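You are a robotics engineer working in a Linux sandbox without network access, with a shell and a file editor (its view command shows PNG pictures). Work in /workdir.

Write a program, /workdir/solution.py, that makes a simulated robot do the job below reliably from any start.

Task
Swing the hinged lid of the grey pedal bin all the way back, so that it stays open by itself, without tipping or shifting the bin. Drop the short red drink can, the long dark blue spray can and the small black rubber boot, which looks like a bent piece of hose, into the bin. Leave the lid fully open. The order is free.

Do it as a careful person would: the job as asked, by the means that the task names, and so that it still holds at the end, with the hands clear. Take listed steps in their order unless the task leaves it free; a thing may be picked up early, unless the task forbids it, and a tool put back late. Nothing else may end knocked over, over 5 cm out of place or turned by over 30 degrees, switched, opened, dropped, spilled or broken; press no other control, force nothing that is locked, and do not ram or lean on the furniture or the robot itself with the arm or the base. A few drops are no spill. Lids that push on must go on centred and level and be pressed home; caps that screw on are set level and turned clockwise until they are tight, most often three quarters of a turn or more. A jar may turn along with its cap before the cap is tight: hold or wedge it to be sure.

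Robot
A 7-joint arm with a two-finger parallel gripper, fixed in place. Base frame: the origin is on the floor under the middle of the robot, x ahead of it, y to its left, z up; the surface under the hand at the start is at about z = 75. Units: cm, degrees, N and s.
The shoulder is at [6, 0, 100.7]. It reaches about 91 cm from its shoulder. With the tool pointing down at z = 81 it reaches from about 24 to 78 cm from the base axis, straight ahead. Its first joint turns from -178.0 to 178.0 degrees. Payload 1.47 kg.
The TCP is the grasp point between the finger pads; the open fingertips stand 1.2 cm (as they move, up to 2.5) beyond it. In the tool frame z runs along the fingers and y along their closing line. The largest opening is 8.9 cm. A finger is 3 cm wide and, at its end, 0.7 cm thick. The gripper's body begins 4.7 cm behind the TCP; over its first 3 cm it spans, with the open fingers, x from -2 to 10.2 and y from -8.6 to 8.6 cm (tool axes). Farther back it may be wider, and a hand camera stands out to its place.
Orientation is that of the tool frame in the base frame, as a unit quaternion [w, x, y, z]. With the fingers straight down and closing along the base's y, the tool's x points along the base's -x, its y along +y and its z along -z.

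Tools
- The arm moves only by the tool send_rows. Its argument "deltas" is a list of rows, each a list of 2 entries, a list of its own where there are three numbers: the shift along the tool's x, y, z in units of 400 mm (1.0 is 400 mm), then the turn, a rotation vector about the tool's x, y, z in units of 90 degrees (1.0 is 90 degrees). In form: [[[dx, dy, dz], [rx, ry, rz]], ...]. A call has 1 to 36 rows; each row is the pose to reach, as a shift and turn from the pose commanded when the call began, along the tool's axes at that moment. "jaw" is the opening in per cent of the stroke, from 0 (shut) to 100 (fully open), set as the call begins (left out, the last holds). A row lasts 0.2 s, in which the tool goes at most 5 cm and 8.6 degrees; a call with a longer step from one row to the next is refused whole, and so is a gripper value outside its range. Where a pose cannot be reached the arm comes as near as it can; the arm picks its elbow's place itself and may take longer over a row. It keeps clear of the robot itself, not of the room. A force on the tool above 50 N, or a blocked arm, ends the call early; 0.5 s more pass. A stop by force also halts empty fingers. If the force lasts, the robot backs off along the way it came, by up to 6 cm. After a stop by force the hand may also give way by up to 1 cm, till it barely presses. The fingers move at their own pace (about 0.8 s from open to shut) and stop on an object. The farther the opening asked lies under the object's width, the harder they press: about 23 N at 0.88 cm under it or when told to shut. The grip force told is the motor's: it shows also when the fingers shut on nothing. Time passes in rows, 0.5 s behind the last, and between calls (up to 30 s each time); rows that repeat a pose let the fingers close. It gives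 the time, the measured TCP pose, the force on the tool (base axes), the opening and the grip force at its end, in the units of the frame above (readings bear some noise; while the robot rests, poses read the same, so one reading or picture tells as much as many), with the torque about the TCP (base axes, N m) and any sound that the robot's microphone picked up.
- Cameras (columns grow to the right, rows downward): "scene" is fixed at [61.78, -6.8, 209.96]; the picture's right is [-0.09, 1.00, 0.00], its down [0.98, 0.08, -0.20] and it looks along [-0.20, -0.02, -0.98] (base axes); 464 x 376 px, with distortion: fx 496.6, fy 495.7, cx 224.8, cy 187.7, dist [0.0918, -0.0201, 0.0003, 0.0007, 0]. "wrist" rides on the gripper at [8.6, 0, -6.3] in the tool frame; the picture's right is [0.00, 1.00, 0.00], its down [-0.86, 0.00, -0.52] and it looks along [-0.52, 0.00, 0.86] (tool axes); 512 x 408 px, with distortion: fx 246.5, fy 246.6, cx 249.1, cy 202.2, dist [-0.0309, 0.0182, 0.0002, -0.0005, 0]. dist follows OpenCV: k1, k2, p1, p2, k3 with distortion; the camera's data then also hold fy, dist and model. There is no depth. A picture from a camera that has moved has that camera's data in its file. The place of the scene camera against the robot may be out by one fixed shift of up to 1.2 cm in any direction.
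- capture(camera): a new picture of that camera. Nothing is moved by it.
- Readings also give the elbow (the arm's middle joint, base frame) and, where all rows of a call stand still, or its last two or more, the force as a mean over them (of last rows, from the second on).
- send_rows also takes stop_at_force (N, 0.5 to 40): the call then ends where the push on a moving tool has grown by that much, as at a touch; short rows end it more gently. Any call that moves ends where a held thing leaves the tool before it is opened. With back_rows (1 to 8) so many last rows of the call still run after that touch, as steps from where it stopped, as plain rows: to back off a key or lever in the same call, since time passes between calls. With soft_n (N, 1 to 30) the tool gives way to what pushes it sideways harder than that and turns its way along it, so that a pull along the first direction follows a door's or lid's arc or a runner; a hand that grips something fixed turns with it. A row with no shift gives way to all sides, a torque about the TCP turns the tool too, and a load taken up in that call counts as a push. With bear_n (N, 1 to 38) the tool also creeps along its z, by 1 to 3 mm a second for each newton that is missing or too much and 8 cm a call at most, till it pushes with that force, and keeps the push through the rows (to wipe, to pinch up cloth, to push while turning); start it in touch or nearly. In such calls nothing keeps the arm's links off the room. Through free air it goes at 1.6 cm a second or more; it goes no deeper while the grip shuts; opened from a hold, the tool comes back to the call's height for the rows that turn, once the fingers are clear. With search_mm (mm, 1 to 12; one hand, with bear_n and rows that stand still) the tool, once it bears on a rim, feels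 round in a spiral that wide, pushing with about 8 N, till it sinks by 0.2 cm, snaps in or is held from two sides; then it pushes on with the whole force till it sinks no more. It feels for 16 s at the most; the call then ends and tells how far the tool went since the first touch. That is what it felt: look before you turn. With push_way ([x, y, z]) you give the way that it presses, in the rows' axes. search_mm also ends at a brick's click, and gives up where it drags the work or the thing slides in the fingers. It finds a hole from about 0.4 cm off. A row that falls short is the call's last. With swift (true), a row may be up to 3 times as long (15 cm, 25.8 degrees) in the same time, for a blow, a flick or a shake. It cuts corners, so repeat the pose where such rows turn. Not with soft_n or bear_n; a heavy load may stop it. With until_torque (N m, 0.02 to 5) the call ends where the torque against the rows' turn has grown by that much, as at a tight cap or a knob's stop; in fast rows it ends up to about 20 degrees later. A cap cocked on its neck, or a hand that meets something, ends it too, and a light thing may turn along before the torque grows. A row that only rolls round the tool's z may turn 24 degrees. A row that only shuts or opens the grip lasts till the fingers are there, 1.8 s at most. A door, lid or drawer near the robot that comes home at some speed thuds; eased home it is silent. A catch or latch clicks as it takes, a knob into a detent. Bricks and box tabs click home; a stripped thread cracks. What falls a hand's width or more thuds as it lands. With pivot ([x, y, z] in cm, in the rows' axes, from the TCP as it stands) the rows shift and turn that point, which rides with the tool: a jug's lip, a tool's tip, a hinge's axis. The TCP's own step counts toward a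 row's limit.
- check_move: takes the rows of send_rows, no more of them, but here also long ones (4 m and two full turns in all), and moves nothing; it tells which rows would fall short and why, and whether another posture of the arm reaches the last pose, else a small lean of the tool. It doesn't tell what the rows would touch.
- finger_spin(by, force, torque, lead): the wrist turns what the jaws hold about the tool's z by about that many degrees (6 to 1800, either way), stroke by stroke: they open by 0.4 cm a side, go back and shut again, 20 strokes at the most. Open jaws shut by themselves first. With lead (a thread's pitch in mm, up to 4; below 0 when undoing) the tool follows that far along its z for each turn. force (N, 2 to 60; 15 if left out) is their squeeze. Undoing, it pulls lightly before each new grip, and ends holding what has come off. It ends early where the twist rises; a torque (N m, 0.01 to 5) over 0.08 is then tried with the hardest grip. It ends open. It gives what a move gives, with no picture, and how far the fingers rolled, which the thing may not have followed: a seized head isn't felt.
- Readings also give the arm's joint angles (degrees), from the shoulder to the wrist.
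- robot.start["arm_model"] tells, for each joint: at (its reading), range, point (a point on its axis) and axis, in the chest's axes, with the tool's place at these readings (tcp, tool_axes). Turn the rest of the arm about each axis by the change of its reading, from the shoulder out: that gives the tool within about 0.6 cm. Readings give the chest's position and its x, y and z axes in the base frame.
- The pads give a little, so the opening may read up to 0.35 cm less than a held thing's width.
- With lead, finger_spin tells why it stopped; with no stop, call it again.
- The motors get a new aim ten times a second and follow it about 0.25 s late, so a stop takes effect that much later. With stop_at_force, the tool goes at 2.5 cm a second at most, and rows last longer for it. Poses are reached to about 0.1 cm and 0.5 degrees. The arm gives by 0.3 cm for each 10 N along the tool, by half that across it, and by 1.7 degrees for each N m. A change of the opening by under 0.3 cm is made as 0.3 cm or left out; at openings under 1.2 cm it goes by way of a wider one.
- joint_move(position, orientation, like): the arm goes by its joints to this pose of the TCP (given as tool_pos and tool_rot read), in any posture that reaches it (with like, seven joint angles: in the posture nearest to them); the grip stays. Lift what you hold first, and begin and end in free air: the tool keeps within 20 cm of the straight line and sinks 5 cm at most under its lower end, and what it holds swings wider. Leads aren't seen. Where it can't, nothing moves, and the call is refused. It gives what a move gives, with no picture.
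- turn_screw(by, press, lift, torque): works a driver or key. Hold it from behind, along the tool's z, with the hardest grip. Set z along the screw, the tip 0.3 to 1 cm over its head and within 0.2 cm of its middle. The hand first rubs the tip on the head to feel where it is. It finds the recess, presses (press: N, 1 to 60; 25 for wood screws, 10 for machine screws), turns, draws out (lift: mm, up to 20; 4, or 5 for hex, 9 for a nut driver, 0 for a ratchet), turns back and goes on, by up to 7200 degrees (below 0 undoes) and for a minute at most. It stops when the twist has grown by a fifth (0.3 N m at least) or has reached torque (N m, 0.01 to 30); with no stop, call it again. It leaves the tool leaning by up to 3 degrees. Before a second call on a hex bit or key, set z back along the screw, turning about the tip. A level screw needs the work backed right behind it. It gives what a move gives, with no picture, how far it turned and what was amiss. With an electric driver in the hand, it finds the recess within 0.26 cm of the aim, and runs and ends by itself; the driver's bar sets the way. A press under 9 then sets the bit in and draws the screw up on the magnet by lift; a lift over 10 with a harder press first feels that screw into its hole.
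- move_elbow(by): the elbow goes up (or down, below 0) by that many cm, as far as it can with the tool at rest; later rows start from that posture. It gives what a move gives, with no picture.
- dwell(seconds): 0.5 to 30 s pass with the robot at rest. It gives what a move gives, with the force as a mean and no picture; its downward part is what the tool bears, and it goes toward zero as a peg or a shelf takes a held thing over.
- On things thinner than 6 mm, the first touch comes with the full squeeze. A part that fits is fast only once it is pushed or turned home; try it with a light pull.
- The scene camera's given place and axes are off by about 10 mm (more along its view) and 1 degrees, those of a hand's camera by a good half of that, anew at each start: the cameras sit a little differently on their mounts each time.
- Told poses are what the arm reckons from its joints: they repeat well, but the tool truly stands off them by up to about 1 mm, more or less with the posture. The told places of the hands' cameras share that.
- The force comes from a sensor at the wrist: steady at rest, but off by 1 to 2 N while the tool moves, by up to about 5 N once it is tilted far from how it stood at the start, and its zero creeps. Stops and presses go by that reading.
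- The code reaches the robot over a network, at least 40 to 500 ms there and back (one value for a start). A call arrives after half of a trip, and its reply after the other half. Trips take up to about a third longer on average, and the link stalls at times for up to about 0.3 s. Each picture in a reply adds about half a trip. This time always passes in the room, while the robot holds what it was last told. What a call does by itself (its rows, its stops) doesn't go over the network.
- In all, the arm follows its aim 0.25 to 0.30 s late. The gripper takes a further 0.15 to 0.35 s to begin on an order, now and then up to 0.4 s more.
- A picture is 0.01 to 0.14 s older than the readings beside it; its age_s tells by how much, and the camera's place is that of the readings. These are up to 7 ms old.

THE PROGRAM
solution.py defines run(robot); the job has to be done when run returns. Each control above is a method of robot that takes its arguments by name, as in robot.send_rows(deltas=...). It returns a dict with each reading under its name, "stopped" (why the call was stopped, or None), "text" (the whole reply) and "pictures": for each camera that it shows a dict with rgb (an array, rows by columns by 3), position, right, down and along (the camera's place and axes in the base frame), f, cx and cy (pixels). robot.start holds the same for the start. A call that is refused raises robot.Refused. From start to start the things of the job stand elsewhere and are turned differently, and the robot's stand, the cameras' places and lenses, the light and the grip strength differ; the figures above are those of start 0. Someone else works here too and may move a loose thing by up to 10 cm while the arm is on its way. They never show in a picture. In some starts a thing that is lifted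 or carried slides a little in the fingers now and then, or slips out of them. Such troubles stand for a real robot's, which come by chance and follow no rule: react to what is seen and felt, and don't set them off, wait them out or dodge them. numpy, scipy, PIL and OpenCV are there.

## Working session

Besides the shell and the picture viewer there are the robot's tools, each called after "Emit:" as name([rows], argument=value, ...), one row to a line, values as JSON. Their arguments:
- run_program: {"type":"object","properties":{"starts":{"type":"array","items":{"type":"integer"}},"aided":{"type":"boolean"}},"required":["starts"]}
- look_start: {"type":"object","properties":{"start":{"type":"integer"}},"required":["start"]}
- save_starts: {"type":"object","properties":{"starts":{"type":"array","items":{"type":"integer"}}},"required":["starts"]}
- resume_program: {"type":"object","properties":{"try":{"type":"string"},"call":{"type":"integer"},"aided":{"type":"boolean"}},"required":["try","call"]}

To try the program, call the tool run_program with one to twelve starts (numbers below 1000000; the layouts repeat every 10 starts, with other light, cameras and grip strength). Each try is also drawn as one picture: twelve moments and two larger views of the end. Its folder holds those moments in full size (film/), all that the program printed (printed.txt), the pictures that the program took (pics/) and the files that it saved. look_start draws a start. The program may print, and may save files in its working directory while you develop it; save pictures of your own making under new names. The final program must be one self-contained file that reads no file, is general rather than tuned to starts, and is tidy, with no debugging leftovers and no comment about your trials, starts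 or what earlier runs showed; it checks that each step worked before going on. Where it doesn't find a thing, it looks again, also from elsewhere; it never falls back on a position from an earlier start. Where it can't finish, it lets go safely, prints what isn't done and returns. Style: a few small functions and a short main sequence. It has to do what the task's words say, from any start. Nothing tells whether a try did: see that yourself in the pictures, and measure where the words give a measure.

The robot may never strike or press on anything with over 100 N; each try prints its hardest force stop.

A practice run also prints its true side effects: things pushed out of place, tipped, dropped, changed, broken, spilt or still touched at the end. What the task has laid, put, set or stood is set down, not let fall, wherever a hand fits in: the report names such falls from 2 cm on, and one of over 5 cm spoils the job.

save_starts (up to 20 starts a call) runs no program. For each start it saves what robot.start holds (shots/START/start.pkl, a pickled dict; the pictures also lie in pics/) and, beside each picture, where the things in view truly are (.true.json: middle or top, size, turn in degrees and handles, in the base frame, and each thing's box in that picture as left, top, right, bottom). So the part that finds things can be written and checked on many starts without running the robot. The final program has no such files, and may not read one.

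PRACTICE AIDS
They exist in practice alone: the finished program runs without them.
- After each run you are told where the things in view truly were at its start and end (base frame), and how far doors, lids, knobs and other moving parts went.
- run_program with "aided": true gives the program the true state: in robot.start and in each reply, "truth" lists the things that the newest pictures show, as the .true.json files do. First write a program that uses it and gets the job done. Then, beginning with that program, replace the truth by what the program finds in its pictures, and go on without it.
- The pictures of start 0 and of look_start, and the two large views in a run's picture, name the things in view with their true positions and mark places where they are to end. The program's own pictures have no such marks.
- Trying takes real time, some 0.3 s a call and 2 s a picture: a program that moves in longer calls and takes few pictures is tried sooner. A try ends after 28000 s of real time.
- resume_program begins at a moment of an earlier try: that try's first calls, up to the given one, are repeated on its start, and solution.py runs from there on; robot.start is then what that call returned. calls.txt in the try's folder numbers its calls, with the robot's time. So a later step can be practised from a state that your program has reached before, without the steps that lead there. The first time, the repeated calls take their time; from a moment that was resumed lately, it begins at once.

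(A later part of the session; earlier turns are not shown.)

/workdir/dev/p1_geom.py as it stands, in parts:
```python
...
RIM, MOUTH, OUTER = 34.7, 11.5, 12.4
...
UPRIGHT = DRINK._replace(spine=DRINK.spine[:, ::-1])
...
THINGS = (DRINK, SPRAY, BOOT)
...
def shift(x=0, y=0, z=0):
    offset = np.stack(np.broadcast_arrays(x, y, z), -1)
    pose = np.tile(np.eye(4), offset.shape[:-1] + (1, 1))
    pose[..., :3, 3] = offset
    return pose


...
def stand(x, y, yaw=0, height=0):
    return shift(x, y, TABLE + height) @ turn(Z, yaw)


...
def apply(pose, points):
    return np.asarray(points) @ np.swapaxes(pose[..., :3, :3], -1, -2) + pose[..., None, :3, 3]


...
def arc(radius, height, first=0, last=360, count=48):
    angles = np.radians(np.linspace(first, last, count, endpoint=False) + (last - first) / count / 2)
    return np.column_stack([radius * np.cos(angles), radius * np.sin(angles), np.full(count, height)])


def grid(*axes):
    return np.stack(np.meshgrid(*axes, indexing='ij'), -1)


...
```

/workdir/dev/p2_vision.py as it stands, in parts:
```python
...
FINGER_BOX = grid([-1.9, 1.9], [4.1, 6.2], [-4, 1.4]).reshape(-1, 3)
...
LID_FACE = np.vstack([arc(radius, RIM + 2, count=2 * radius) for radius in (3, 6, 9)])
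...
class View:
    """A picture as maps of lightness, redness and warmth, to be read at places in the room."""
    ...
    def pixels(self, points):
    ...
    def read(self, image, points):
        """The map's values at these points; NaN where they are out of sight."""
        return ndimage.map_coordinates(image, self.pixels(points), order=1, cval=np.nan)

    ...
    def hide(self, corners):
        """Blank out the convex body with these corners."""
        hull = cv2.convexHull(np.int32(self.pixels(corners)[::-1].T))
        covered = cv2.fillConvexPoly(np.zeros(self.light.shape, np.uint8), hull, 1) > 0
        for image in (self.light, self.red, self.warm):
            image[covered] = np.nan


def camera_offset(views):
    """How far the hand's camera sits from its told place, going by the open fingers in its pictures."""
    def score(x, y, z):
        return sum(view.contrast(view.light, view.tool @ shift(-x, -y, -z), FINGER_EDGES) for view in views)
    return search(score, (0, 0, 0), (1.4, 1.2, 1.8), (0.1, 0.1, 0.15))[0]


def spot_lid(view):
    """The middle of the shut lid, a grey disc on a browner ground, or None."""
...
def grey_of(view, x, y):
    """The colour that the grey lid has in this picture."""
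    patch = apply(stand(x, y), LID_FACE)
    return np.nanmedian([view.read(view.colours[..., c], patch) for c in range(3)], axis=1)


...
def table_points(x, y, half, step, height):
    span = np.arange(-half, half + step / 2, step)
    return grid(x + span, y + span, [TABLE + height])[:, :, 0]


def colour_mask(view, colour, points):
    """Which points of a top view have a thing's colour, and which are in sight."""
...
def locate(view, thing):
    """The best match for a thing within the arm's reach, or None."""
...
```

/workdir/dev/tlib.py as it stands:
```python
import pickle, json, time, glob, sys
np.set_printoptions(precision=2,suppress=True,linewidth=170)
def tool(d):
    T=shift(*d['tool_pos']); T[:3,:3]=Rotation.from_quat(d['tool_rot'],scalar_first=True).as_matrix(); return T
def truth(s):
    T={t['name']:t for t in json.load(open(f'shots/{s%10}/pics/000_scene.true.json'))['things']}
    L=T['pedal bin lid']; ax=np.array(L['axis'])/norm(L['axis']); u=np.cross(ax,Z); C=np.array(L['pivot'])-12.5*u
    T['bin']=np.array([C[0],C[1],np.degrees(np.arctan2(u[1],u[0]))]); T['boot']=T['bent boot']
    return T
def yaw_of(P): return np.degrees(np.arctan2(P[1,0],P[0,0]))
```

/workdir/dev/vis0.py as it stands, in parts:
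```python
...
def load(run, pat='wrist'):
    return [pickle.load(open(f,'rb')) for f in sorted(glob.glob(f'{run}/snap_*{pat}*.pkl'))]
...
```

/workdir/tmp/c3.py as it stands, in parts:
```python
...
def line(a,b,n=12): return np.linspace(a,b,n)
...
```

View /workdir/tmp/scenes.png

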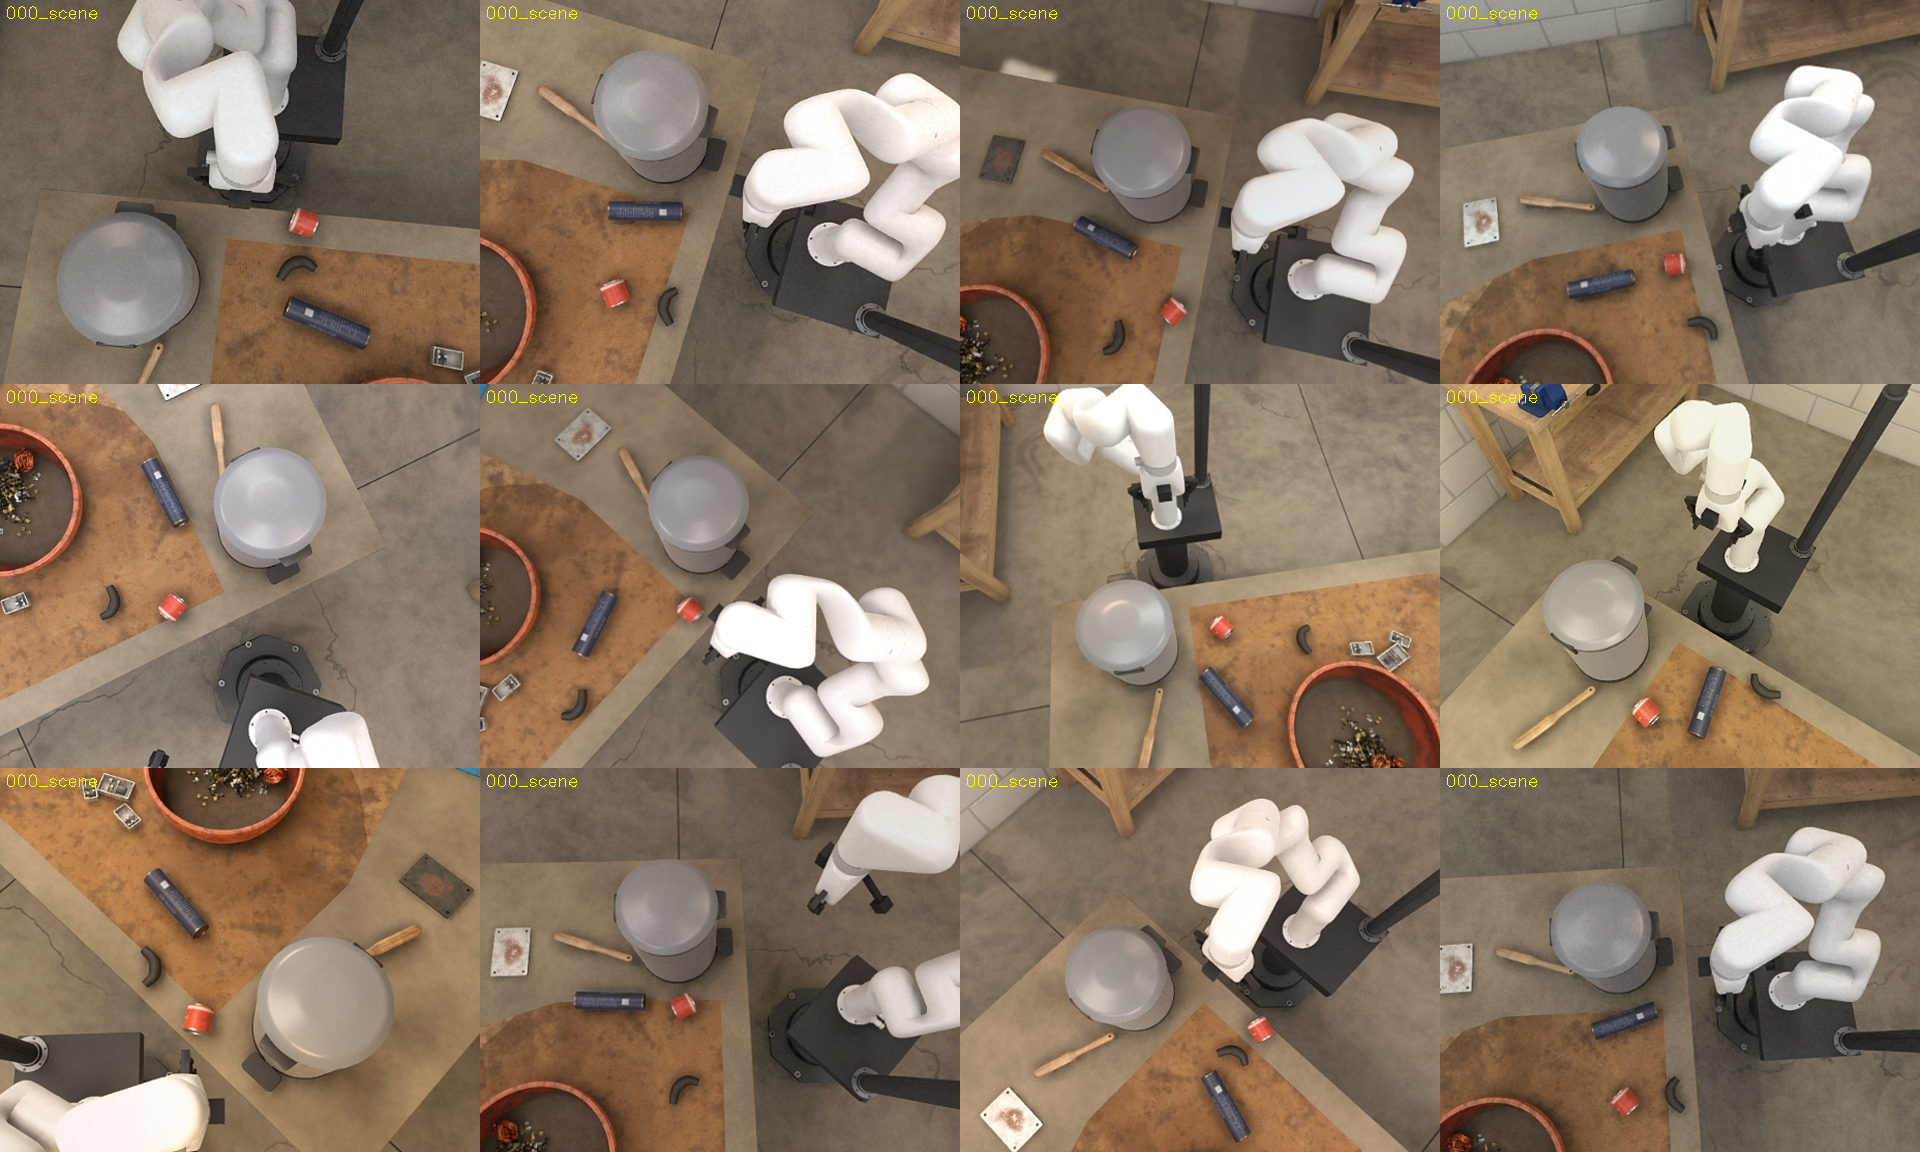

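View /workdir/tmp/wrists.png

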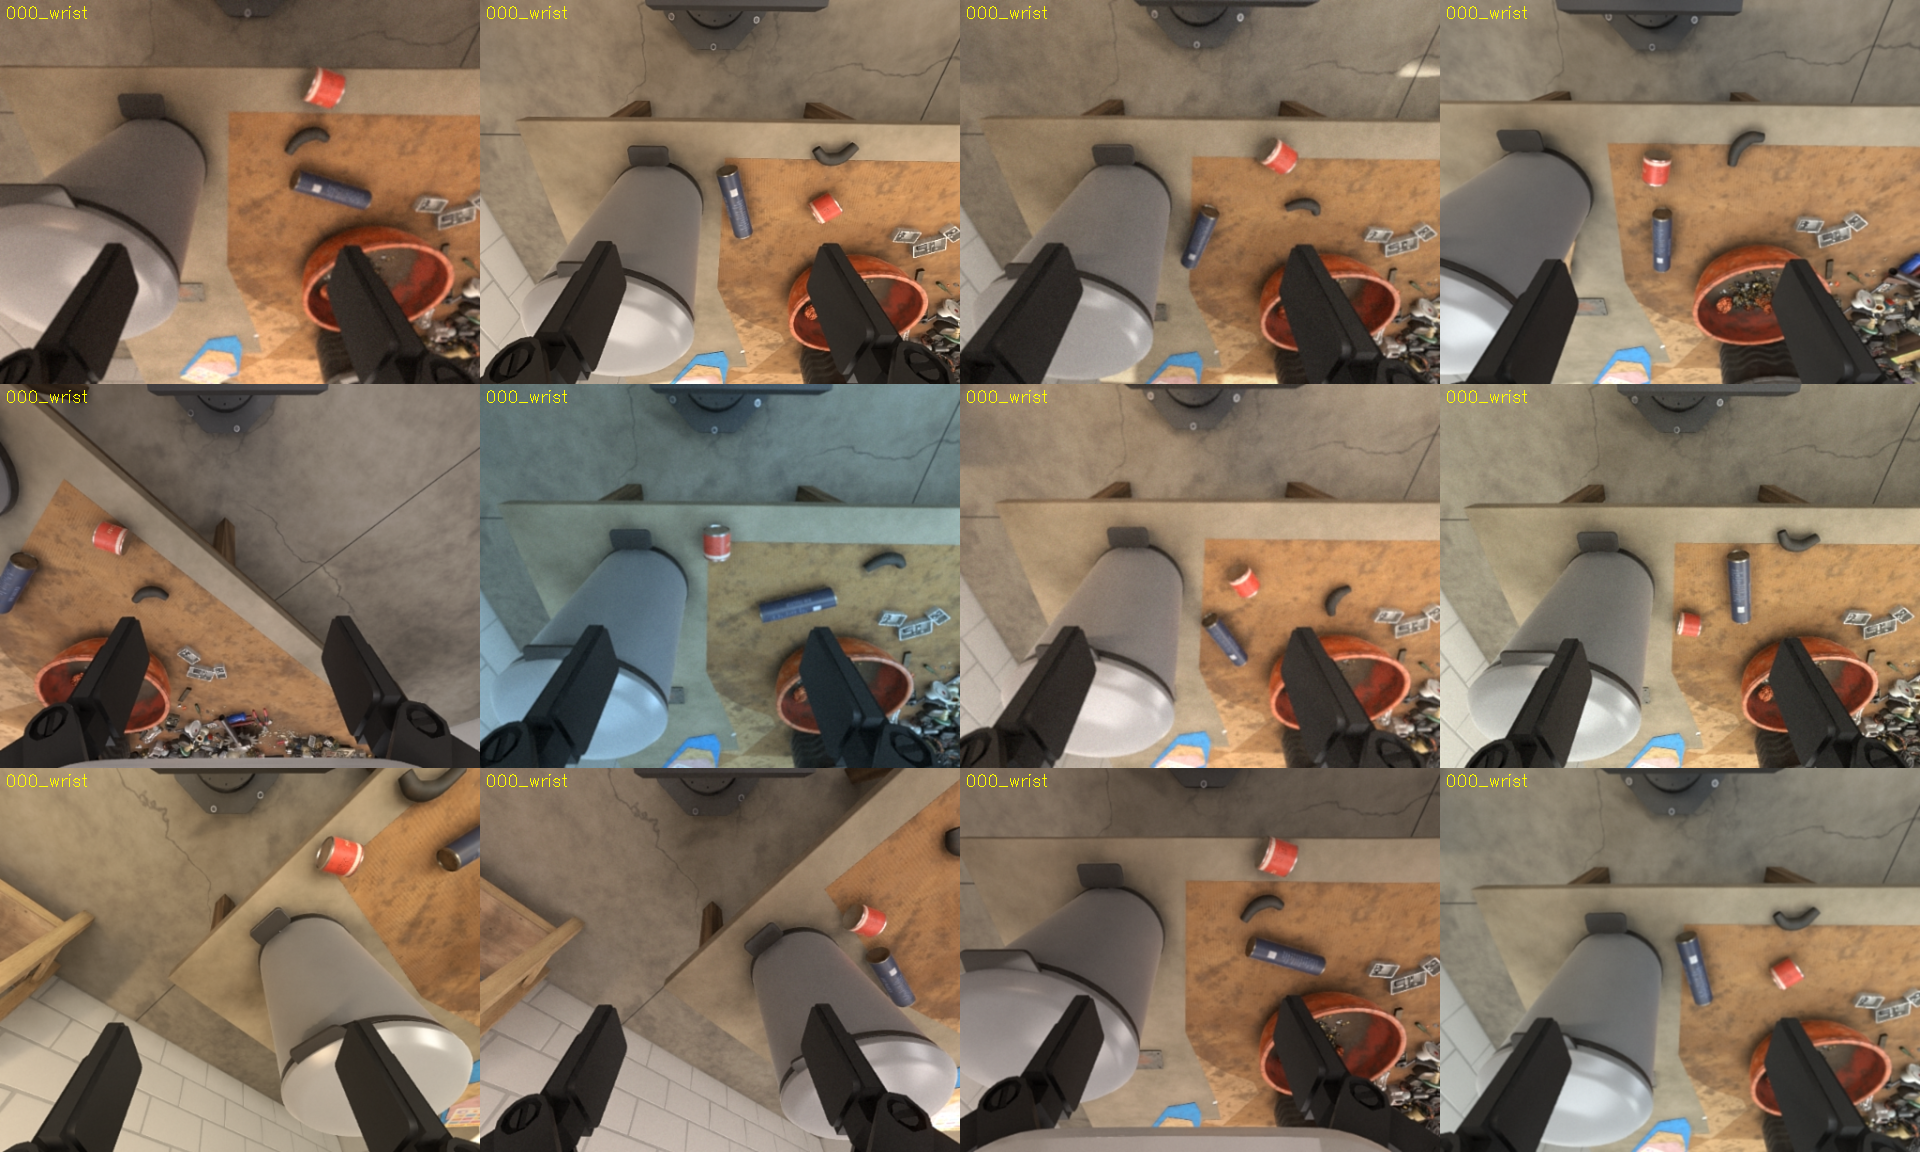

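```bash
cd /workdir && cat > tmp/t_loc.py <<'EOF'
exec(open('dev/p1_geom.py').read()); exec(open('dev/p2_vision.py').read()); exec(open('dev/tlib.py').read())
cam=sys.argv[1]; a,b=int(sys.argv[2]),int(sys.argv[3])
BIN_BODY=np.vstack([arc(OUTER+1,0),arc(OUTER+1.5,RIM+2)])
for s in range(a,b):
    d=pickle.load(open(f'shots/{s}/start.pkl','rb')); T=truth(s); tl=tool(d)
    v=View(d['pictures'][cam],tl); off=0
    if cam=='wrist':
        off=camera_offset([v]); v=View(d['pictures'][cam],tl,off)
        P=stand(*T['bin']); wall=apply(P,np.vstack([arc(12,z,110,200,10) for z in (12,18,24)]))
        grey=np.nanmedian([v.read(v.colours[...,c],wall) for c in range(3)],axis=1)
        xy=T['bin'][:2]
    else:
        xy=spot_lid(v); grey=grey_of(v,*xy)
    if not np.isfinite(grey).all(): print(s,'nogrey'); continue
    v=View(d['pictures'][cam],tl,off,grey)
    v.hide(apply(stand(*xy),BIN_BODY))
    if cam=='wrist':
        for sg in (1,-1): v.hide(apply(tl,FINGER_BOX*[1,sg,1]))
    out=f'{s:3d}'
    for th in THINGS:
        t0=time.time(); f=locate(v,th); dt=time.time()-t0
        if f is None: out+=f' | {th.name} none'; continue
        e=f.pose[:2,3]-T[th.name]['centre'][:2]
        out+=f" | {th.name[:5]}{'U' if f.thing is UPRIGHT else ' '} m={f.match:.2f} e={norm(e):5.1f} dyaw={(yaw_of(f.pose)-T[th.name]['yaw']+90)%180-90:4.0f} t={dt:.1f}"
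    print(out,flush=True)
EOF
(python3 tmp/t_loc.py scene 0 30 > tmp/l1.txt &  python3 tmp/t_loc.py wrist 0 30 > tmp/l2.txt; wait); cat tmp/l1.txt; echo; cat tmp/l2.txt
```

```text
  0 | drink  m=0.94 e=  2.1 dyaw=   1 t=0.2 | spray  m=0.85 e=  2.5 dyaw=  -1 t=0.3 | boot  m=0.73 e=  3.8 dyaw= -15 t=1.4
  1 | drink  m=0.93 e=  3.0 dyaw=   3 t=0.3 | spray  m=0.85 e=  3.7 dyaw=   2 t=0.5 | boot  m=0.81 e=  5.2 dyaw= -19 t=0.7
  2 | drink  m=0.94 e=  3.8 dyaw=   2 t=0.4 | spray  m=0.86 e=  2.8 dyaw=  -2 t=0.3 | boot  m=0.78 e=  4.3 dyaw=  -8 t=0.7
  3 | drink  m=0.93 e=  2.2 dyaw=  -2 t=0.3 | spray  m=0.86 e=  2.8 dyaw=   2 t=0.2 | boot  m=0.60 e=  3.2 dyaw= -16 t=0.8
  4 | drink  m=0.92 e=  1.9 dyaw=  -1 t=0.2 | spray  m=0.86 e=  1.3 dyaw=  -1 t=0.2 | boot  m=0.71 e=  1.0 dyaw= -13 t=0.5
  5 | drink  m=0.96 e=  1.2 dyaw=   1 t=0.2 | spray  m=0.77 e=  2.0 dyaw=   0 t=0.2 | boot  m=0.78 e=  1.8 dyaw= -13 t=1.1
  6 | drink  m=0.91 e=  2.4 dyaw=  -3 t=0.2 | spray  m=0.85 e=  2.2 dyaw=   1 t=0.3 | boot  m=0.71 e=  2.3 dyaw= -15 t=0.5
  7 | drink  m=0.90 e=  3.0 dyaw=   2 t=0.3 | spray  m=0.79 e=  3.3 dyaw=  -3 t=0.4 | boot  m=0.64 e=  3.7 dyaw=  -9 t=1.2
  8 | drink  m=0.94 e=  1.1 dyaw=  -1 t=0.3 | spray  m=0.81 e=  0.9 dyaw=  -1 t=0.2 | boot  m=0.70 e=  2.1 dyaw= -13 t=0.3
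  9 | drink  m=0.92 e=  1.6 dyaw=   1 t=0.4 | spray  m=0.85 e=  1.8 dyaw=  -1 t=0.2 | boot  m=0.83 e=  3.1 dyaw= -13 t=0.4
 10 | drink  m=0.92 e=  2.2 dyaw=   3 t=0.3 | spray  m=0.81 e=  1.8 dyaw=  -1 t=0.4 | boot  m=0.60 e=  2.6 dyaw= -16 t=0.7
 11 | drink  m=0.93 e=  2.0 dyaw=   1 t=0.7 | spray  m=0.80 e=  2.0 dyaw=   2 t=0.2 | boot  m=0.73 e=  1.5 dyaw=  -9 t=0.6
 12 | drink  m=0.93 e=  2.2 dyaw=   2 t=0.4 | spray  m=0.87 e=  1.2 dyaw=  -2 t=0.2 | boot  m=0.78 e=  2.7 dyaw= -10 t=0.5
 13 | drink  m=0.93 e=  1.8 dyaw=  -0 t=0.4 | spray  m=0.90 e=  1.4 dyaw=   2 t=0.4 | boot  m=0.84 e=  3.7 dyaw= -10 t=1.3
 14 | drink  m=0.93 e=  1.0 dyaw=  -2 t=0.4 | spray  m=0.84 e=  1.6 dyaw=  -1 t=0.3 | boot  m=0.64 e=  3.0 dyaw= -11 t=0.4
 15 | drink  m=0.94 e=  1.5 dyaw=  -0 t=0.3 | spray  m=0.86 e=  2.6 dyaw=   0 t=0.3 | boot  m=0.56 e=  1.8 dyaw= -11 t=1.7
 16 | drink  m=0.94 e=  5.2 dyaw=  -1 t=0.1 | spray  m=0.82 e=  5.3 dyaw=   3 t=0.2 | boot  m=0.55 e=  5.1 dyaw= -12 t=0.5
 17 | drink  m=0.93 e=  0.4 dyaw=   0 t=0.2 | spray  m=0.79 e=  0.8 dyaw=   2 t=0.3 | boot  m=0.68 e=  1.9 dyaw= -15 t=0.4
 18 | drink  m=0.96 e=  2.3 dyaw=   2 t=0.6 | spray  m=0.78 e=  3.6 dyaw=  -1 t=0.2 | boot  m=0.69 e=  1.5 dyaw= -11 t=0.5
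 19 | drink  m=0.92 e=  3.4 dyaw=   1 t=0.4 | spray  m=0.87 e=  3.3 dyaw=   4 t=0.4 | boot  m=0.77 e=  4.4 dyaw= -13 t=0.8
 20 | drink  m=0.89 e=  3.0 dyaw=   4 t=0.3 | spray  m=0.79 e=  3.1 dyaw=  -1 t=0.2 | boot  m=0.69 e=  4.8 dyaw= -16 t=1.3
 21 | drink  m=0.91 e=  3.0 dyaw=  -2 t=0.2 | spray  m=0.82 e=  3.4 dyaw=   2 t=0.2 | boot  m=0.71 e=  3.2 dyaw= -12 t=1.7
 22 | drink  m=0.92 e=  1.7 dyaw=   0 t=0.3 | spray  m=0.86 e=  2.1 dyaw=  -2 t=0.2 | boot  m=0.72 e=  1.6 dyaw= -10 t=0.7
 23 | drink  m=0.93 e=  0.6 dyaw=  -0 t=0.3 | spray  m=0.84 e=  0.3 dyaw=   2 t=0.1 | boot  m=0.79 e=  2.0 dyaw= -13 t=2.3
 24 | drink  m=0.93 e=  0.3 dyaw=  -4 t=0.2 | spray  m=0.86 e=  0.7 dyaw=  -1 t=0.2 | boot  m=0.78 e=  1.6 dyaw=  -9 t=2.1
 25 | drink  m=0.97 e=  0.9 dyaw=   1 t=0.3 | spray  m=0.81 e=  0.8 dyaw=  -1 t=0.1 | boot  m=0.72 e=  1.4 dyaw= -11 t=1.0
 26 | drink  m=0.91 e=  1.3 dyaw=   1 t=0.3 | spray  m=0.78 e=  1.2 dyaw=  -0 t=0.2 | boot  m=0.69 e=  1.1 dyaw=  -5 t=0.6
 27 | drink  m=0.92 e=  2.3 dyaw=   0 t=0.2 | spray  m=0.78 e=  1.8 dyaw=   2 t=0.1 | boot  m=0.66 e=  3.1 dyaw= -12 t=0.2
 28 | drink  m=0.95 e=  1.9 dyaw=   1 t=0.1 | spray  m=0.79 e=  1.5 dyaw=  -1 t=0.1 | boot  m=0.64 e=  1.6 dyaw= -18 t=0.5
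 29 | drink  m=0.90 e=  2.2 dyaw=   1 t=0.1 | spray  m=0.84 e=  2.8 dyaw=   4 t=0.1 | boot  m=0.75 e=  3.4 dyaw= -11 t=1.0

  0 | drink  m=0.93 e=  0.9 dyaw=   1 t=0.4 | spray  m=0.84 e=  0.3 dyaw=  -3 t=0.2 | boot  m=0.41 e=  2.6 dyaw= -11 t=0.8
  1 | drink  m=0.92 e=  0.4 dyaw=  -4 t=0.3 | spray  m=0.89 e=  0.1 dyaw=   1 t=0.2 | boot  m=0.48 e=  2.3 dyaw= -20 t=1.3
  2 | drink  m=0.89 e=  0.5 dyaw=  -3 t=0.2 | spray  m=0.87 e=  0.3 dyaw=  -1 t=0.2 | boot  m=0.46 e=  2.3 dyaw= -17 t=0.7
  3 | drink  m=0.93 e=  0.7 dyaw=  -0 t=0.2 | spray  m=0.91 e=  1.0 dyaw=   2 t=0.1 | boot  m=0.40 e=  2.7 dyaw= -15 t=0.6
4 nogrey
  5 | drink  m=0.91 e=  0.4 dyaw=  -0 t=0.2 | spray  m=0.83 e=  0.8 dyaw=  -5 t=0.2 | boot  m=0.51 e=  2.0 dyaw= -16 t=0.8
  6 | drink  m=0.87 e=  0.7 dyaw=  -3 t=0.3 | spray  m=0.84 e=  0.8 dyaw=  -4 t=0.2 | boot  m=0.49 e=  3.3 dyaw= -14 t=1.1
  7 | drink  m=0.92 e=  0.4 dyaw=   4 t=0.3 | spray  m=0.83 e=  0.6 dyaw=   1 t=0.2 | boot  m=0.44 e= 49.3 dyaw=  15 t=1.3
  8 | drink  m=0.90 e=  1.2 dyaw=   2 t=0.1 | spray can none | boot  m=0.45 e=  2.8 dyaw= -13 t=0.3
  9 | drink  m=0.92 e=  0.3 dyaw=  -1 t=0.3 | spray  m=0.94 e=  0.3 dyaw=   1 t=0.2 | boot none
 10 | drink  m=0.91 e=  0.2 dyaw=  -1 t=0.1 | spray  m=0.84 e=  0.6 dyaw=  -1 t=0.2 | boot  m=0.38 e=  3.0 dyaw= -21 t=0.7
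 11 | drink  m=0.92 e=  0.7 dyaw=  -1 t=0.1 | spray  m=0.87 e=  0.5 dyaw=   1 t=0.1 | boot  m=0.44 e=  1.6 dyaw= -19 t=1.3
 12 | drink  m=0.93 e=  0.3 dyaw=   0 t=0.3 | spray  m=0.87 e=  0.2 dyaw=   3 t=0.2 | boot  m=0.49 e=  2.3 dyaw= -15 t=0.5
 13 | drink  m=0.92 e=  0.7 dyaw=   1 t=0.2 | spray  m=0.90 e=  1.1 dyaw=   2 t=0.2 | boot  m=0.25 e=  3.3 dyaw=  -8 t=0.7
14 nogrey
 15 | drink  m=0.93 e=  0.8 dyaw=   1 t=0.1 | spray  m=0.81 e=  0.8 dyaw=   0 t=0.1 | boot  m=0.48 e=  2.7 dyaw= -10 t=0.7
 16 | drink  m=0.94 e=  0.5 dyaw=   1 t=0.3 | spray  m=0.87 e=  0.3 dyaw=  -0 t=0.2 | boot  m=0.54 e=  4.1 dyaw=  -5 t=1.8
 17 | drink  m=0.93 e=  0.7 dyaw=   0 t=0.3 | spray  m=0.80 e=  0.3 dyaw=   1 t=0.2 | boot none
 18 | drink  m=0.89 e=  0.6 dyaw=   2 t=0.1 | spray can none | boot  m=0.39 e= 44.3 dyaw=  52 t=0.5
 19 | drink  m=0.85 e=  0.6 dyaw=   1 t=0.3 | spray  m=0.95 e=  0.3 dyaw=   1 t=0.2 | boot  m=0.47 e= 55.7 dyaw=  64 t=0.7
 20 | drink  m=0.91 e=  0.3 dyaw=  -4 t=0.1 | spray  m=0.84 e=  1.2 dyaw=  -1 t=0.1 | boot  m=0.43 e=  2.1 dyaw= -18 t=0.7
 21 | drink  m=0.93 e=  0.3 dyaw=  -2 t=0.1 | spray  m=0.87 e=  0.4 dyaw=   1 t=0.1 | boot  m=0.47 e=  1.8 dyaw= -17 t=0.9
 22 | drink  m=0.93 e=  0.6 dyaw=   0 t=0.1 | spray  m=0.87 e=  0.6 dyaw=   3 t=0.2 | boot  m=0.48 e=  2.3 dyaw= -13 t=0.4
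 23 | drink  m=0.92 e=  0.4 dyaw=  -0 t=0.3 | spray  m=0.93 e=  0.3 dyaw=   2 t=0.2 | boot  m=0.43 e=  1.9 dyaw=  -8 t=0.7
24 nogrey
 25 | drink  m=0.91 e=  0.8 dyaw=  -0 t=0.3 | spray  m=0.79 e=  0.5 dyaw=  -3 t=0.2 | boot  m=0.44 e=  2.6 dyaw= -15 t=1.1
 26 | drink  m=0.91 e=  0.1 dyaw=  -1 t=0.3 | spray  m=0.86 e=  0.7 dyaw=  -0 t=0.2 | boot  m=0.52 e=  3.6 dyaw= -14 t=1.6
 27 | drink  m=0.92 e=  0.6 dyaw=   4 t=0.2 | spray  m=0.88 e=  0.5 dyaw=   1 t=0.2 | boot  m=0.40 e= 51.0 dyaw= -20 t=1.4
 28 | drink  m=0.91 e=  0.8 dyaw=  -3 t=0.2 | spray can none | boot  m=0.40 e=  2.2 dyaw= -16 t=0.6
 29 | drink  m=0.88 e=  0.9 dyaw=   1 t=0.1 | spray  m=0.96 e=  0.9 dyaw=   1 t=0.1 | boot  m=0.45 e= 56.2 dyaw=  64 t=0.7/workdir/tmp/t_loc.py:10: RuntimeWarning: All-NaN slice encountered
  grey=np.nanmedian([v.read(v.colours[...,c],wall) for c in range(3)],axis=1)
```

```bash
cd /workdir && cat > tmp/t_boot.py <<'EOF'
exec(open('dev/p1_geom.py').read()); exec(open('dev/p2_vision.py').read()); exec(open('dev/tlib.py').read())
def top(v,x,y,half=10,step=0.07):
    pts=table_points(x,y,half,step,1.55)
    px=v.pixels(pts).astype(np.float32)
    img=cv2.remap(np.asarray(v.lens['rgb']),px[1],px[0],cv2.INTER_LINEAR)
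    m,_=colour_mask(v,'black',pts)
    img=img.copy(); cs,_=cv2.findContours(np.uint8(m),cv2.RETR_LIST,cv2.CHAIN_APPROX_NONE); cv2.drawContours(img,cs,-1,(0,255,0),1)
    for k in range(-10,11,2):
        p=int((k+half)/step); cv2.line(img,(p,0),(p,5),(255,255,255)); cv2.line(img,(0,p),(5,p),(255,255,255))
    return img
ims=[]
for s in list(range(0,9))+[10,13,17]:
    d=pickle.load(open(f'shots/{s}/start.pkl','rb')); T=truth(s); tl=tool(d)
    cam='wrist'
    v=View(d['pictures'][cam],tl); off=camera_offset([v]); v=View(d['pictures'][cam],tl,off)
    P=stand(*T['bin']); wall=apply(P,np.vstack([arc(12,z,110,200,10) for z in (12,18,24)]))
    grey=np.nan_to_num(np.nanmedian([v.read(v.colours[...,c],wall) for c in range(3)],axis=1))
    v=View(d['pictures'][cam],tl,off,grey)
    ims.append(top(v,*T['boot']['centre'][:2])); print(s,T['boot'])
for f in ('snap_26_wrist_bent','snap_27_wrist_bent'):
    S=pickle.load(open(f'runs/003_start0/{f}.pkl','rb')); tl=shift(*S['p']); tl[:3,:3]=S['R']
    v=View(S['pic'],tl); off=camera_offset([v]); v=View(S['pic'],tl,off,[0.05,0,-0.03]); ims.append(top(v,53.3,11.2)); cv2.imwrite(f'tmp/{f}.png',cv2.resize(S['pic']['rgb'][...,::-1],None,fx=2,fy=2))
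ims.append(ims[-1]*0)
cv2.imwrite('tmp/o.png',np.vstack([np.hstack(ims[i:i+5]) for i in (0,5,10)])[...,::-1])
EOF
python3 tmp/t_boot.py
```

```text
0 {'name': 'bent boot', 'centre': [53.3, 11.2, 76.4], 'size': [10.5, 5.9, 3.2], 'yaw': 128.0, 'tilt': 11, 'foot_top_z': [74.0, 78.7], 'box': [267, 250, 307, 276]}
1 {'name': 'bent boot', 'centre': [44.6, 29.9, 76.4], 'size': [10.5, 5.9, 3.2], 'yaw': -68.0, 'tilt': 11, 'foot_top_z': [74.0, 78.7], 'box': [171, 281, 192, 320]}
2 {'name': 'bent boot', 'centre': [61.2, 28.7, 76.4], 'size': [10.5, 5.9, 3.2], 'yaw': 95.0, 'tilt': 11, 'foot_top_z': [74.0, 78.7], 'box': [138, 312, 160, 348]}
3 {'name': 'bent boot', 'centre': [42.6, 25.6, 76.4], 'size': [10.5, 5.9, 3.2], 'yaw': 153.0, 'tilt': 11, 'foot_top_z': [74.0, 78.7], 'box': [239, 310, 268, 333]}
4 {'name': 'bent boot', 'centre': [63.1, -20.9, 76.4], 'size': [10.5, 5.9, 3.2], 'yaw': 111.0, 'tilt': 11, 'foot_top_z': [74.0, 78.7], 'box': [96, 197, 117, 231]}
5 {'name': 'bent boot', 'centre': [52.1, 44.3, 76.4], 'size': [10.5, 5.9, 3.2], 'yaw': 113.0, 'tilt': 11, 'foot_top_z': [74.0, 78.7], 'box': [78, 299, 104, 329]}
6 {'name': 'bent boot', 'centre': [65.5, 41.4, 76.4], 'size': [10.5, 5.9, 3.2], 'yaw': -178.0, 'tilt': 11, 'foot_top_z': [74.0, 78.7], 'box': [325, 235, 341, 265]}
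7 {'name': 'bent boot', 'centre': [45.4, 28.5, 76.4], 'size': [10.5, 5.9, 3.2], 'yaw': -83.0, 'tilt': 11, 'foot_top_z': [74.0, 78.7], 'box': [300, 283, 330, 309]}
8 {'name': 'bent boot', 'centre': [18.6, 38.2, 76.4], 'size': [10.5, 5.9, 3.2], 'yaw': -72.0, 'tilt': 11, 'foot_top_z': [74.0, 78.7], 'box': [136, 175, 156, 215]}
10 {'name': 'bent boot', 'centre': [53.3, 11.2, 76.4], 'size': [10.5, 5.9, 3.2], 'yaw': 128.0, 'tilt': 11, 'foot_top_z': [74.0, 78.7], 'box': [267, 250, 307, 276]}
13 {'name': 'bent boot', 'centre': [42.6, 25.6, 76.4], 'size': [10.5, 5.9, 3.2], 'yaw': 153.0, 'tilt': 11, 'foot_top_z': [74.0, 78.7], 'box': [239, 310, 268, 333]}
17 {'name': 'bent boot', 'centre': [45.4, 28.5, 76.4], 'size': [10.5, 5.9, 3.2], 'yaw': -83.0, 'tilt': 11, 'foot_top_z': [74.0, 78.7], 'box': [300, 283, 330, 309]}/workdir/tmp/t_boot.py:17: RuntimeWarning: All-NaN slice encountered
  grey=np.nan_to_num(np.nanmedian([v.read(v.colours[...,c],wall) for c in range(3)],axis=1))
```

View /workdir/tmp/o.png

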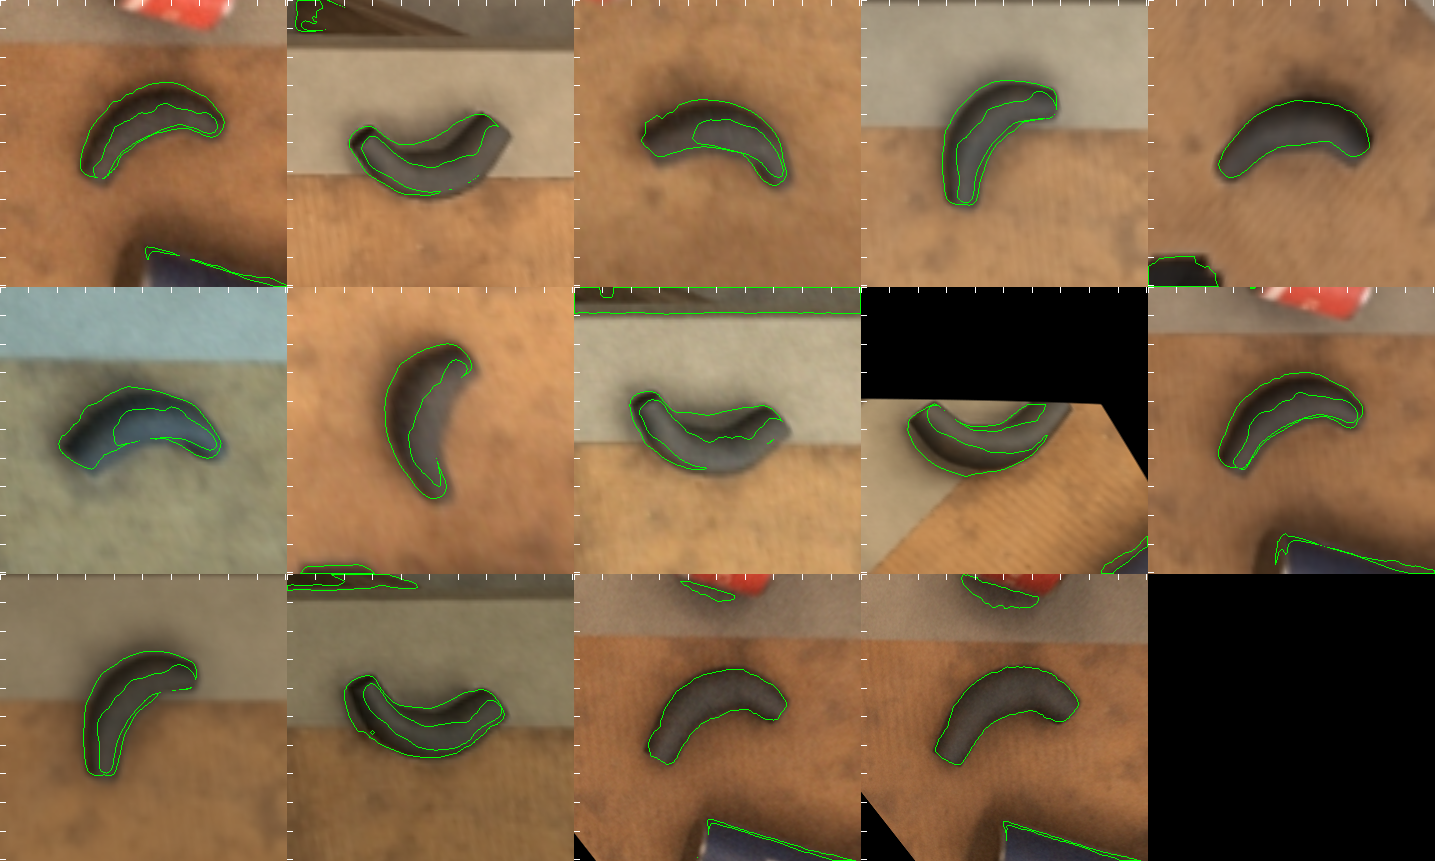

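```bash
cd /workdir && cat > tmp/t_wb.py <<'EOF'
exec(open('dev/p1_geom.py').read()); exec(open('dev/p2_vision.py').read()); exec(open('dev/tlib.py').read())
import warnings; warnings.simplefilter('ignore')
for run,s in (('003_start0',0),('004_start6',6),('004_start13',13),('004_start9',9)):
  T=truth(s); print(run)
  for f in sorted(glob.glob(f'runs/{run}/snap_*wrist*.pkl')):
    S=pickle.load(open(f,'rb')); tl=shift(*S['p']); tl[:3,:3]=S['R']; v=View(S['pic'],tl)
    def col(P):
        c=np.nanmedian([v.read(v.colours[...,c],P) for c in range(3)],axis=1); return np.array([c.mean(),c[0]-c[1],c[1]-c[2]])
    B=stand(*T['bin'])
    b=np.array(T['boot']['centre']); sp=np.array(T['spray can']['centre'])
    print(f[-22:],'lid',col(apply(B,LID_FACE)),'mat',col(apply(B,grid(np.arange(0,10.),np.arange(24,30.),[0]).reshape(-1,3))),'tbl',col(apply(B,grid(np.arange(-20,-16.),np.arange(8,18.),[0]).reshape(-1,3))),'spray',col(sp+grid([-1,0,1],[-1,0,1],[0,1]).reshape(-1,3)))
EOF
python3 tmp/t_wb.py
```

```text
003_start0
/snap_02_wrist_bin.pkl lid [5.11 0.1  0.05] mat [4.71 0.37 0.44] tbl [4.73 0.21 0.25] spray [ 4.32  0.06 -0.14]
/snap_03_wrist_bin.pkl lid [5.12 0.1  0.06] mat [4.76 0.38 0.46] tbl [4.73 0.22 0.25] spray [ 4.38  0.05 -0.14]
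/snap_04_wrist_bin.pkl lid [5.13 0.09 0.06] mat [4.82 0.12 0.07] tbl [4.72 0.22 0.25] spray [ 4.41  0.06 -0.13]
/snap_05_wrist_bin.pkl lid [5.1  0.1  0.06] mat [4.74 0.29 0.38] tbl [4.75 0.21 0.25] spray [ 4.38  0.02 -0.14]
/snap_06_wrist_bin.pkl lid [5.04 0.09 0.06] mat [4.62 0.38 0.47] tbl [4.59 0.22 0.25] spray [ 4.19  0.03 -0.18]
/snap_08_wrist_bin.pkl lid [5.35 0.09 0.06] mat [4.83 0.38 0.45] tbl [4.57 0.11 0.06] spray [ 4.39  0.06 -0.17]
rt0/snap_09_wrist_.pkl lid [5.09 0.1  0.06] mat [4.82 0.38 0.44] tbl [nan nan nan] spray [ 4.5   0.04 -0.13]
rt0/snap_10_wrist_.pkl lid [4.22 0.09 0.08] mat [4.32 0.18 0.1 ] tbl [nan nan nan] spray [ 4.57  0.09 -0.11]
rt0/snap_11_wrist_.pkl lid [4.08 0.13 0.09] mat [nan nan nan] tbl [nan nan nan] spray [nan nan nan]
rt0/snap_12_wrist_.pkl lid [nan nan nan] mat [nan nan nan] tbl [nan nan nan] spray [nan nan nan]
rt0/snap_13_wrist_.pkl lid [nan nan nan] mat [nan nan nan] tbl [nan nan nan] spray [nan nan nan]
rt0/snap_14_wrist_.pkl lid [nan nan nan] mat [nan nan nan] tbl [nan nan nan] spray [nan nan nan]
rt0/snap_15_wrist_.pkl lid [nan nan nan] mat [nan nan nan] tbl [nan nan nan] spray [nan nan nan]
snap_16_wrist_open.pkl lid [3.12 0.17 0.15] mat [nan nan nan] tbl [nan nan nan] spray [nan nan nan]
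snap_18_wrist_open.pkl lid [3.13 0.19 0.15] mat [4.77 0.38 0.44] tbl [4.79 0.22 0.24] spray [ 4.4   0.04 -0.14]
snap_19_wrist_open.pkl lid [3.02 0.18 0.13] mat [3.6  0.15 0.15] tbl [4.84 0.21 0.25] spray [ 4.5   0.04 -0.13]
snap_20_wrist_open.pkl lid [2.89 0.18 0.12] mat [2.82 0.19 0.19] tbl [3.26 0.13 0.1 ] spray [ 4.49  0.03 -0.11]
snap_22_wrist_wide.pkl lid [3.13 0.18 0.11] mat [4.71 0.38 0.46] tbl [4.67 0.23 0.26] spray [ 4.35  0.04 -0.12]
snap_23_wrist_drin.pkl lid [nan nan nan] mat [4.79 0.38 0.45] tbl [4.73 0.22 0.27] spray [ 4.52  0.05 -0.11]
snap_24_wrist_drin.pkl lid [nan nan nan] mat [4.75 0.38 0.44] tbl [4.69 0.22 0.27] spray [nan nan nan]
snap_26_wrist_bent.pkl lid [nan nan nan] mat [4.62 0.38 0.44] tbl [4.7  0.23 0.25] spray [ 4.48  0.06 -0.11]
snap_27_wrist_bent.pkl lid [nan nan nan] mat [4.59 0.39 0.41] tbl [nan nan nan] spray [ 4.36  0.03 -0.14]
snap_29_wrist_spra.pkl lid [nan nan nan] mat [4.71 0.38 0.47] tbl [4.65 0.22 0.26] spray [ 4.56  0.09 -0.08]
snap_30_wrist_spra.pkl lid [nan nan nan] mat [4.73 0.39 0.43] tbl [4.67 0.23 0.25] spray [ 4.48  0.09 -0.07]
004_start6
/snap_01_wrist_bin.pkl lid [5.21 0.04 0.03] mat [4.8  0.35 0.4 ] tbl [5.02 0.16 0.23] spray [ 4.68 -0.01 -0.12]
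/snap_03_wrist_bin.pkl lid [5.21 0.05 0.03] mat [4.79 0.34 0.41] tbl [4.96 0.15 0.21] spray [4.74 0.13 0.08]
snap_05_wrist_hook.pkl lid [5.28 0.05 0.03] mat [4.79 0.32 0.41] tbl [4.42 0.05 0.03] spray [ 4.78  0.08 -0.02]
rt6/snap_07_wrist_.pkl lid [nan nan nan] mat [nan nan nan] tbl [nan nan nan] spray [nan nan nan]
rt6/snap_08_wrist_.pkl lid [nan nan nan] mat [nan nan nan] tbl [nan nan nan] spray [nan nan nan]
rt6/snap_09_wrist_.pkl lid [nan nan nan] mat [nan nan nan] tbl [nan nan nan] spray [nan nan nan]
snap_11_wrist_open.pkl lid [3.53 0.08 0.07] mat [nan nan nan] tbl [nan nan nan] spray [ 4.76 -0.   -0.11]
snap_12_wrist_open.pkl lid [3.27 0.07 0.08] mat [4.76 0.34 0.38] tbl [4.98 0.15 0.21] spray [ 4.65  0.01 -0.11]
snap_13_wrist_open.pkl lid [3.55 0.1  0.1 ] mat [4.85 0.34 0.38] tbl [5.05 0.15 0.22] spray [3.68 0.12 0.1 ]
snap_14_wrist_wide.pkl lid [3.52 0.08 0.04] mat [4.87 0.37 0.39] tbl [4.96 0.16 0.24] spray [ 4.62  0.01 -0.12]
004_start13
/snap_01_wrist_bin.pkl lid [5.11 0.03 0.06] mat [4.71 0.31 0.45] tbl [4.82 0.15 0.28] spray [ 4.52 -0.02 -0.09]
/snap_03_wrist_bin.pkl lid [4.97 0.03 0.06] mat [4.52 0.31 0.45] tbl [4.63 0.15 0.26] spray [ 4.06  0.   -0.11]
snap_05_wrist_hook.pkl lid [5.19 0.03 0.06] mat [4.69 0.31 0.46] tbl [4.37 0.03 0.07] spray [ 4.16  0.02 -0.11]
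t13/snap_07_wrist_.pkl lid [nan nan nan] mat [nan nan nan] tbl [nan nan nan] spray [nan nan nan]
t13/snap_08_wrist_.pkl lid [nan nan nan] mat [nan nan nan] tbl [nan nan nan] spray [nan nan nan]
t13/snap_09_wrist_.pkl lid [nan nan nan] mat [nan nan nan] tbl [nan nan nan] spray [nan nan nan]
snap_11_wrist_open.pkl lid [3.11 0.13 0.13] mat [nan nan nan] tbl [nan nan nan] spray [ 4.42 -0.02 -0.09]
snap_12_wrist_open.pkl lid [2.9  0.08 0.12] mat [4.58 0.32 0.44] tbl [4.74 0.15 0.26] spray [ 4.23 -0.   -0.1 ]
snap_13_wrist_open.pkl lid [3.19 0.1  0.11] mat [4.68 0.31 0.44] tbl [4.84 0.14 0.26] spray [ 4.34  0.   -0.1 ]
snap_14_wrist_wide.pkl lid [3.24 0.08 0.11] mat [4.66 0.32 0.46] tbl [4.75 0.16 0.28] spray [ 4.55 -0.02 -0.1 ]
004_start9
/snap_01_wrist_bin.pkl lid [5.   0.05 0.01] mat [4.69 0.34 0.4 ] tbl [4.7  0.17 0.21] spray [ 4.87  0.04 -0.01]
/snap_03_wrist_bin.pkl lid [5.15 0.05 0.02] mat [4.84 0.36 0.38] tbl [4.84 0.17 0.2 ] spray [4.96 0.07 0.03]
snap_05_wrist_hook.pkl lid [5.22 0.06 0.02] mat [4.81 0.38 0.37] tbl [4.32 0.06 0.02] spray [4.55 0.09 0.06]
rt9/snap_07_wrist_.pkl lid [nan nan nan] mat [nan nan nan] tbl [nan nan nan] spray [nan nan nan]
rt9/snap_08_wrist_.pkl lid [nan nan nan] mat [nan nan nan] tbl [nan nan nan] spray [nan nan nan]
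rt9/snap_09_wrist_.pkl lid [nan nan nan] mat [nan nan nan] tbl [nan nan nan] spray [nan nan nan]
snap_11_wrist_open.pkl lid [3.09 0.13 0.07] mat [nan nan nan] tbl [nan nan nan] spray [3.   0.15 0.1 ]
snap_12_wrist_open.pkl lid [3.02 0.14 0.08] mat [3.79 0.16 0.11] tbl [4.77 0.17 0.2 ] spray [2.85 0.13 0.15]
snap_13_wrist_open.pkl lid [3.05 0.12 0.04] mat [4.68 0.36 0.39] tbl [4.72 0.17 0.2 ] spray [2.72 0.14 0.1 ]
snap_14_wrist_wide.pkl lid [3.1  0.12 0.08] mat [4.7  0.34 0.4 ] tbl [4.72 0.17 0.21] spray [ 4.64  0.04 -0.11]
```

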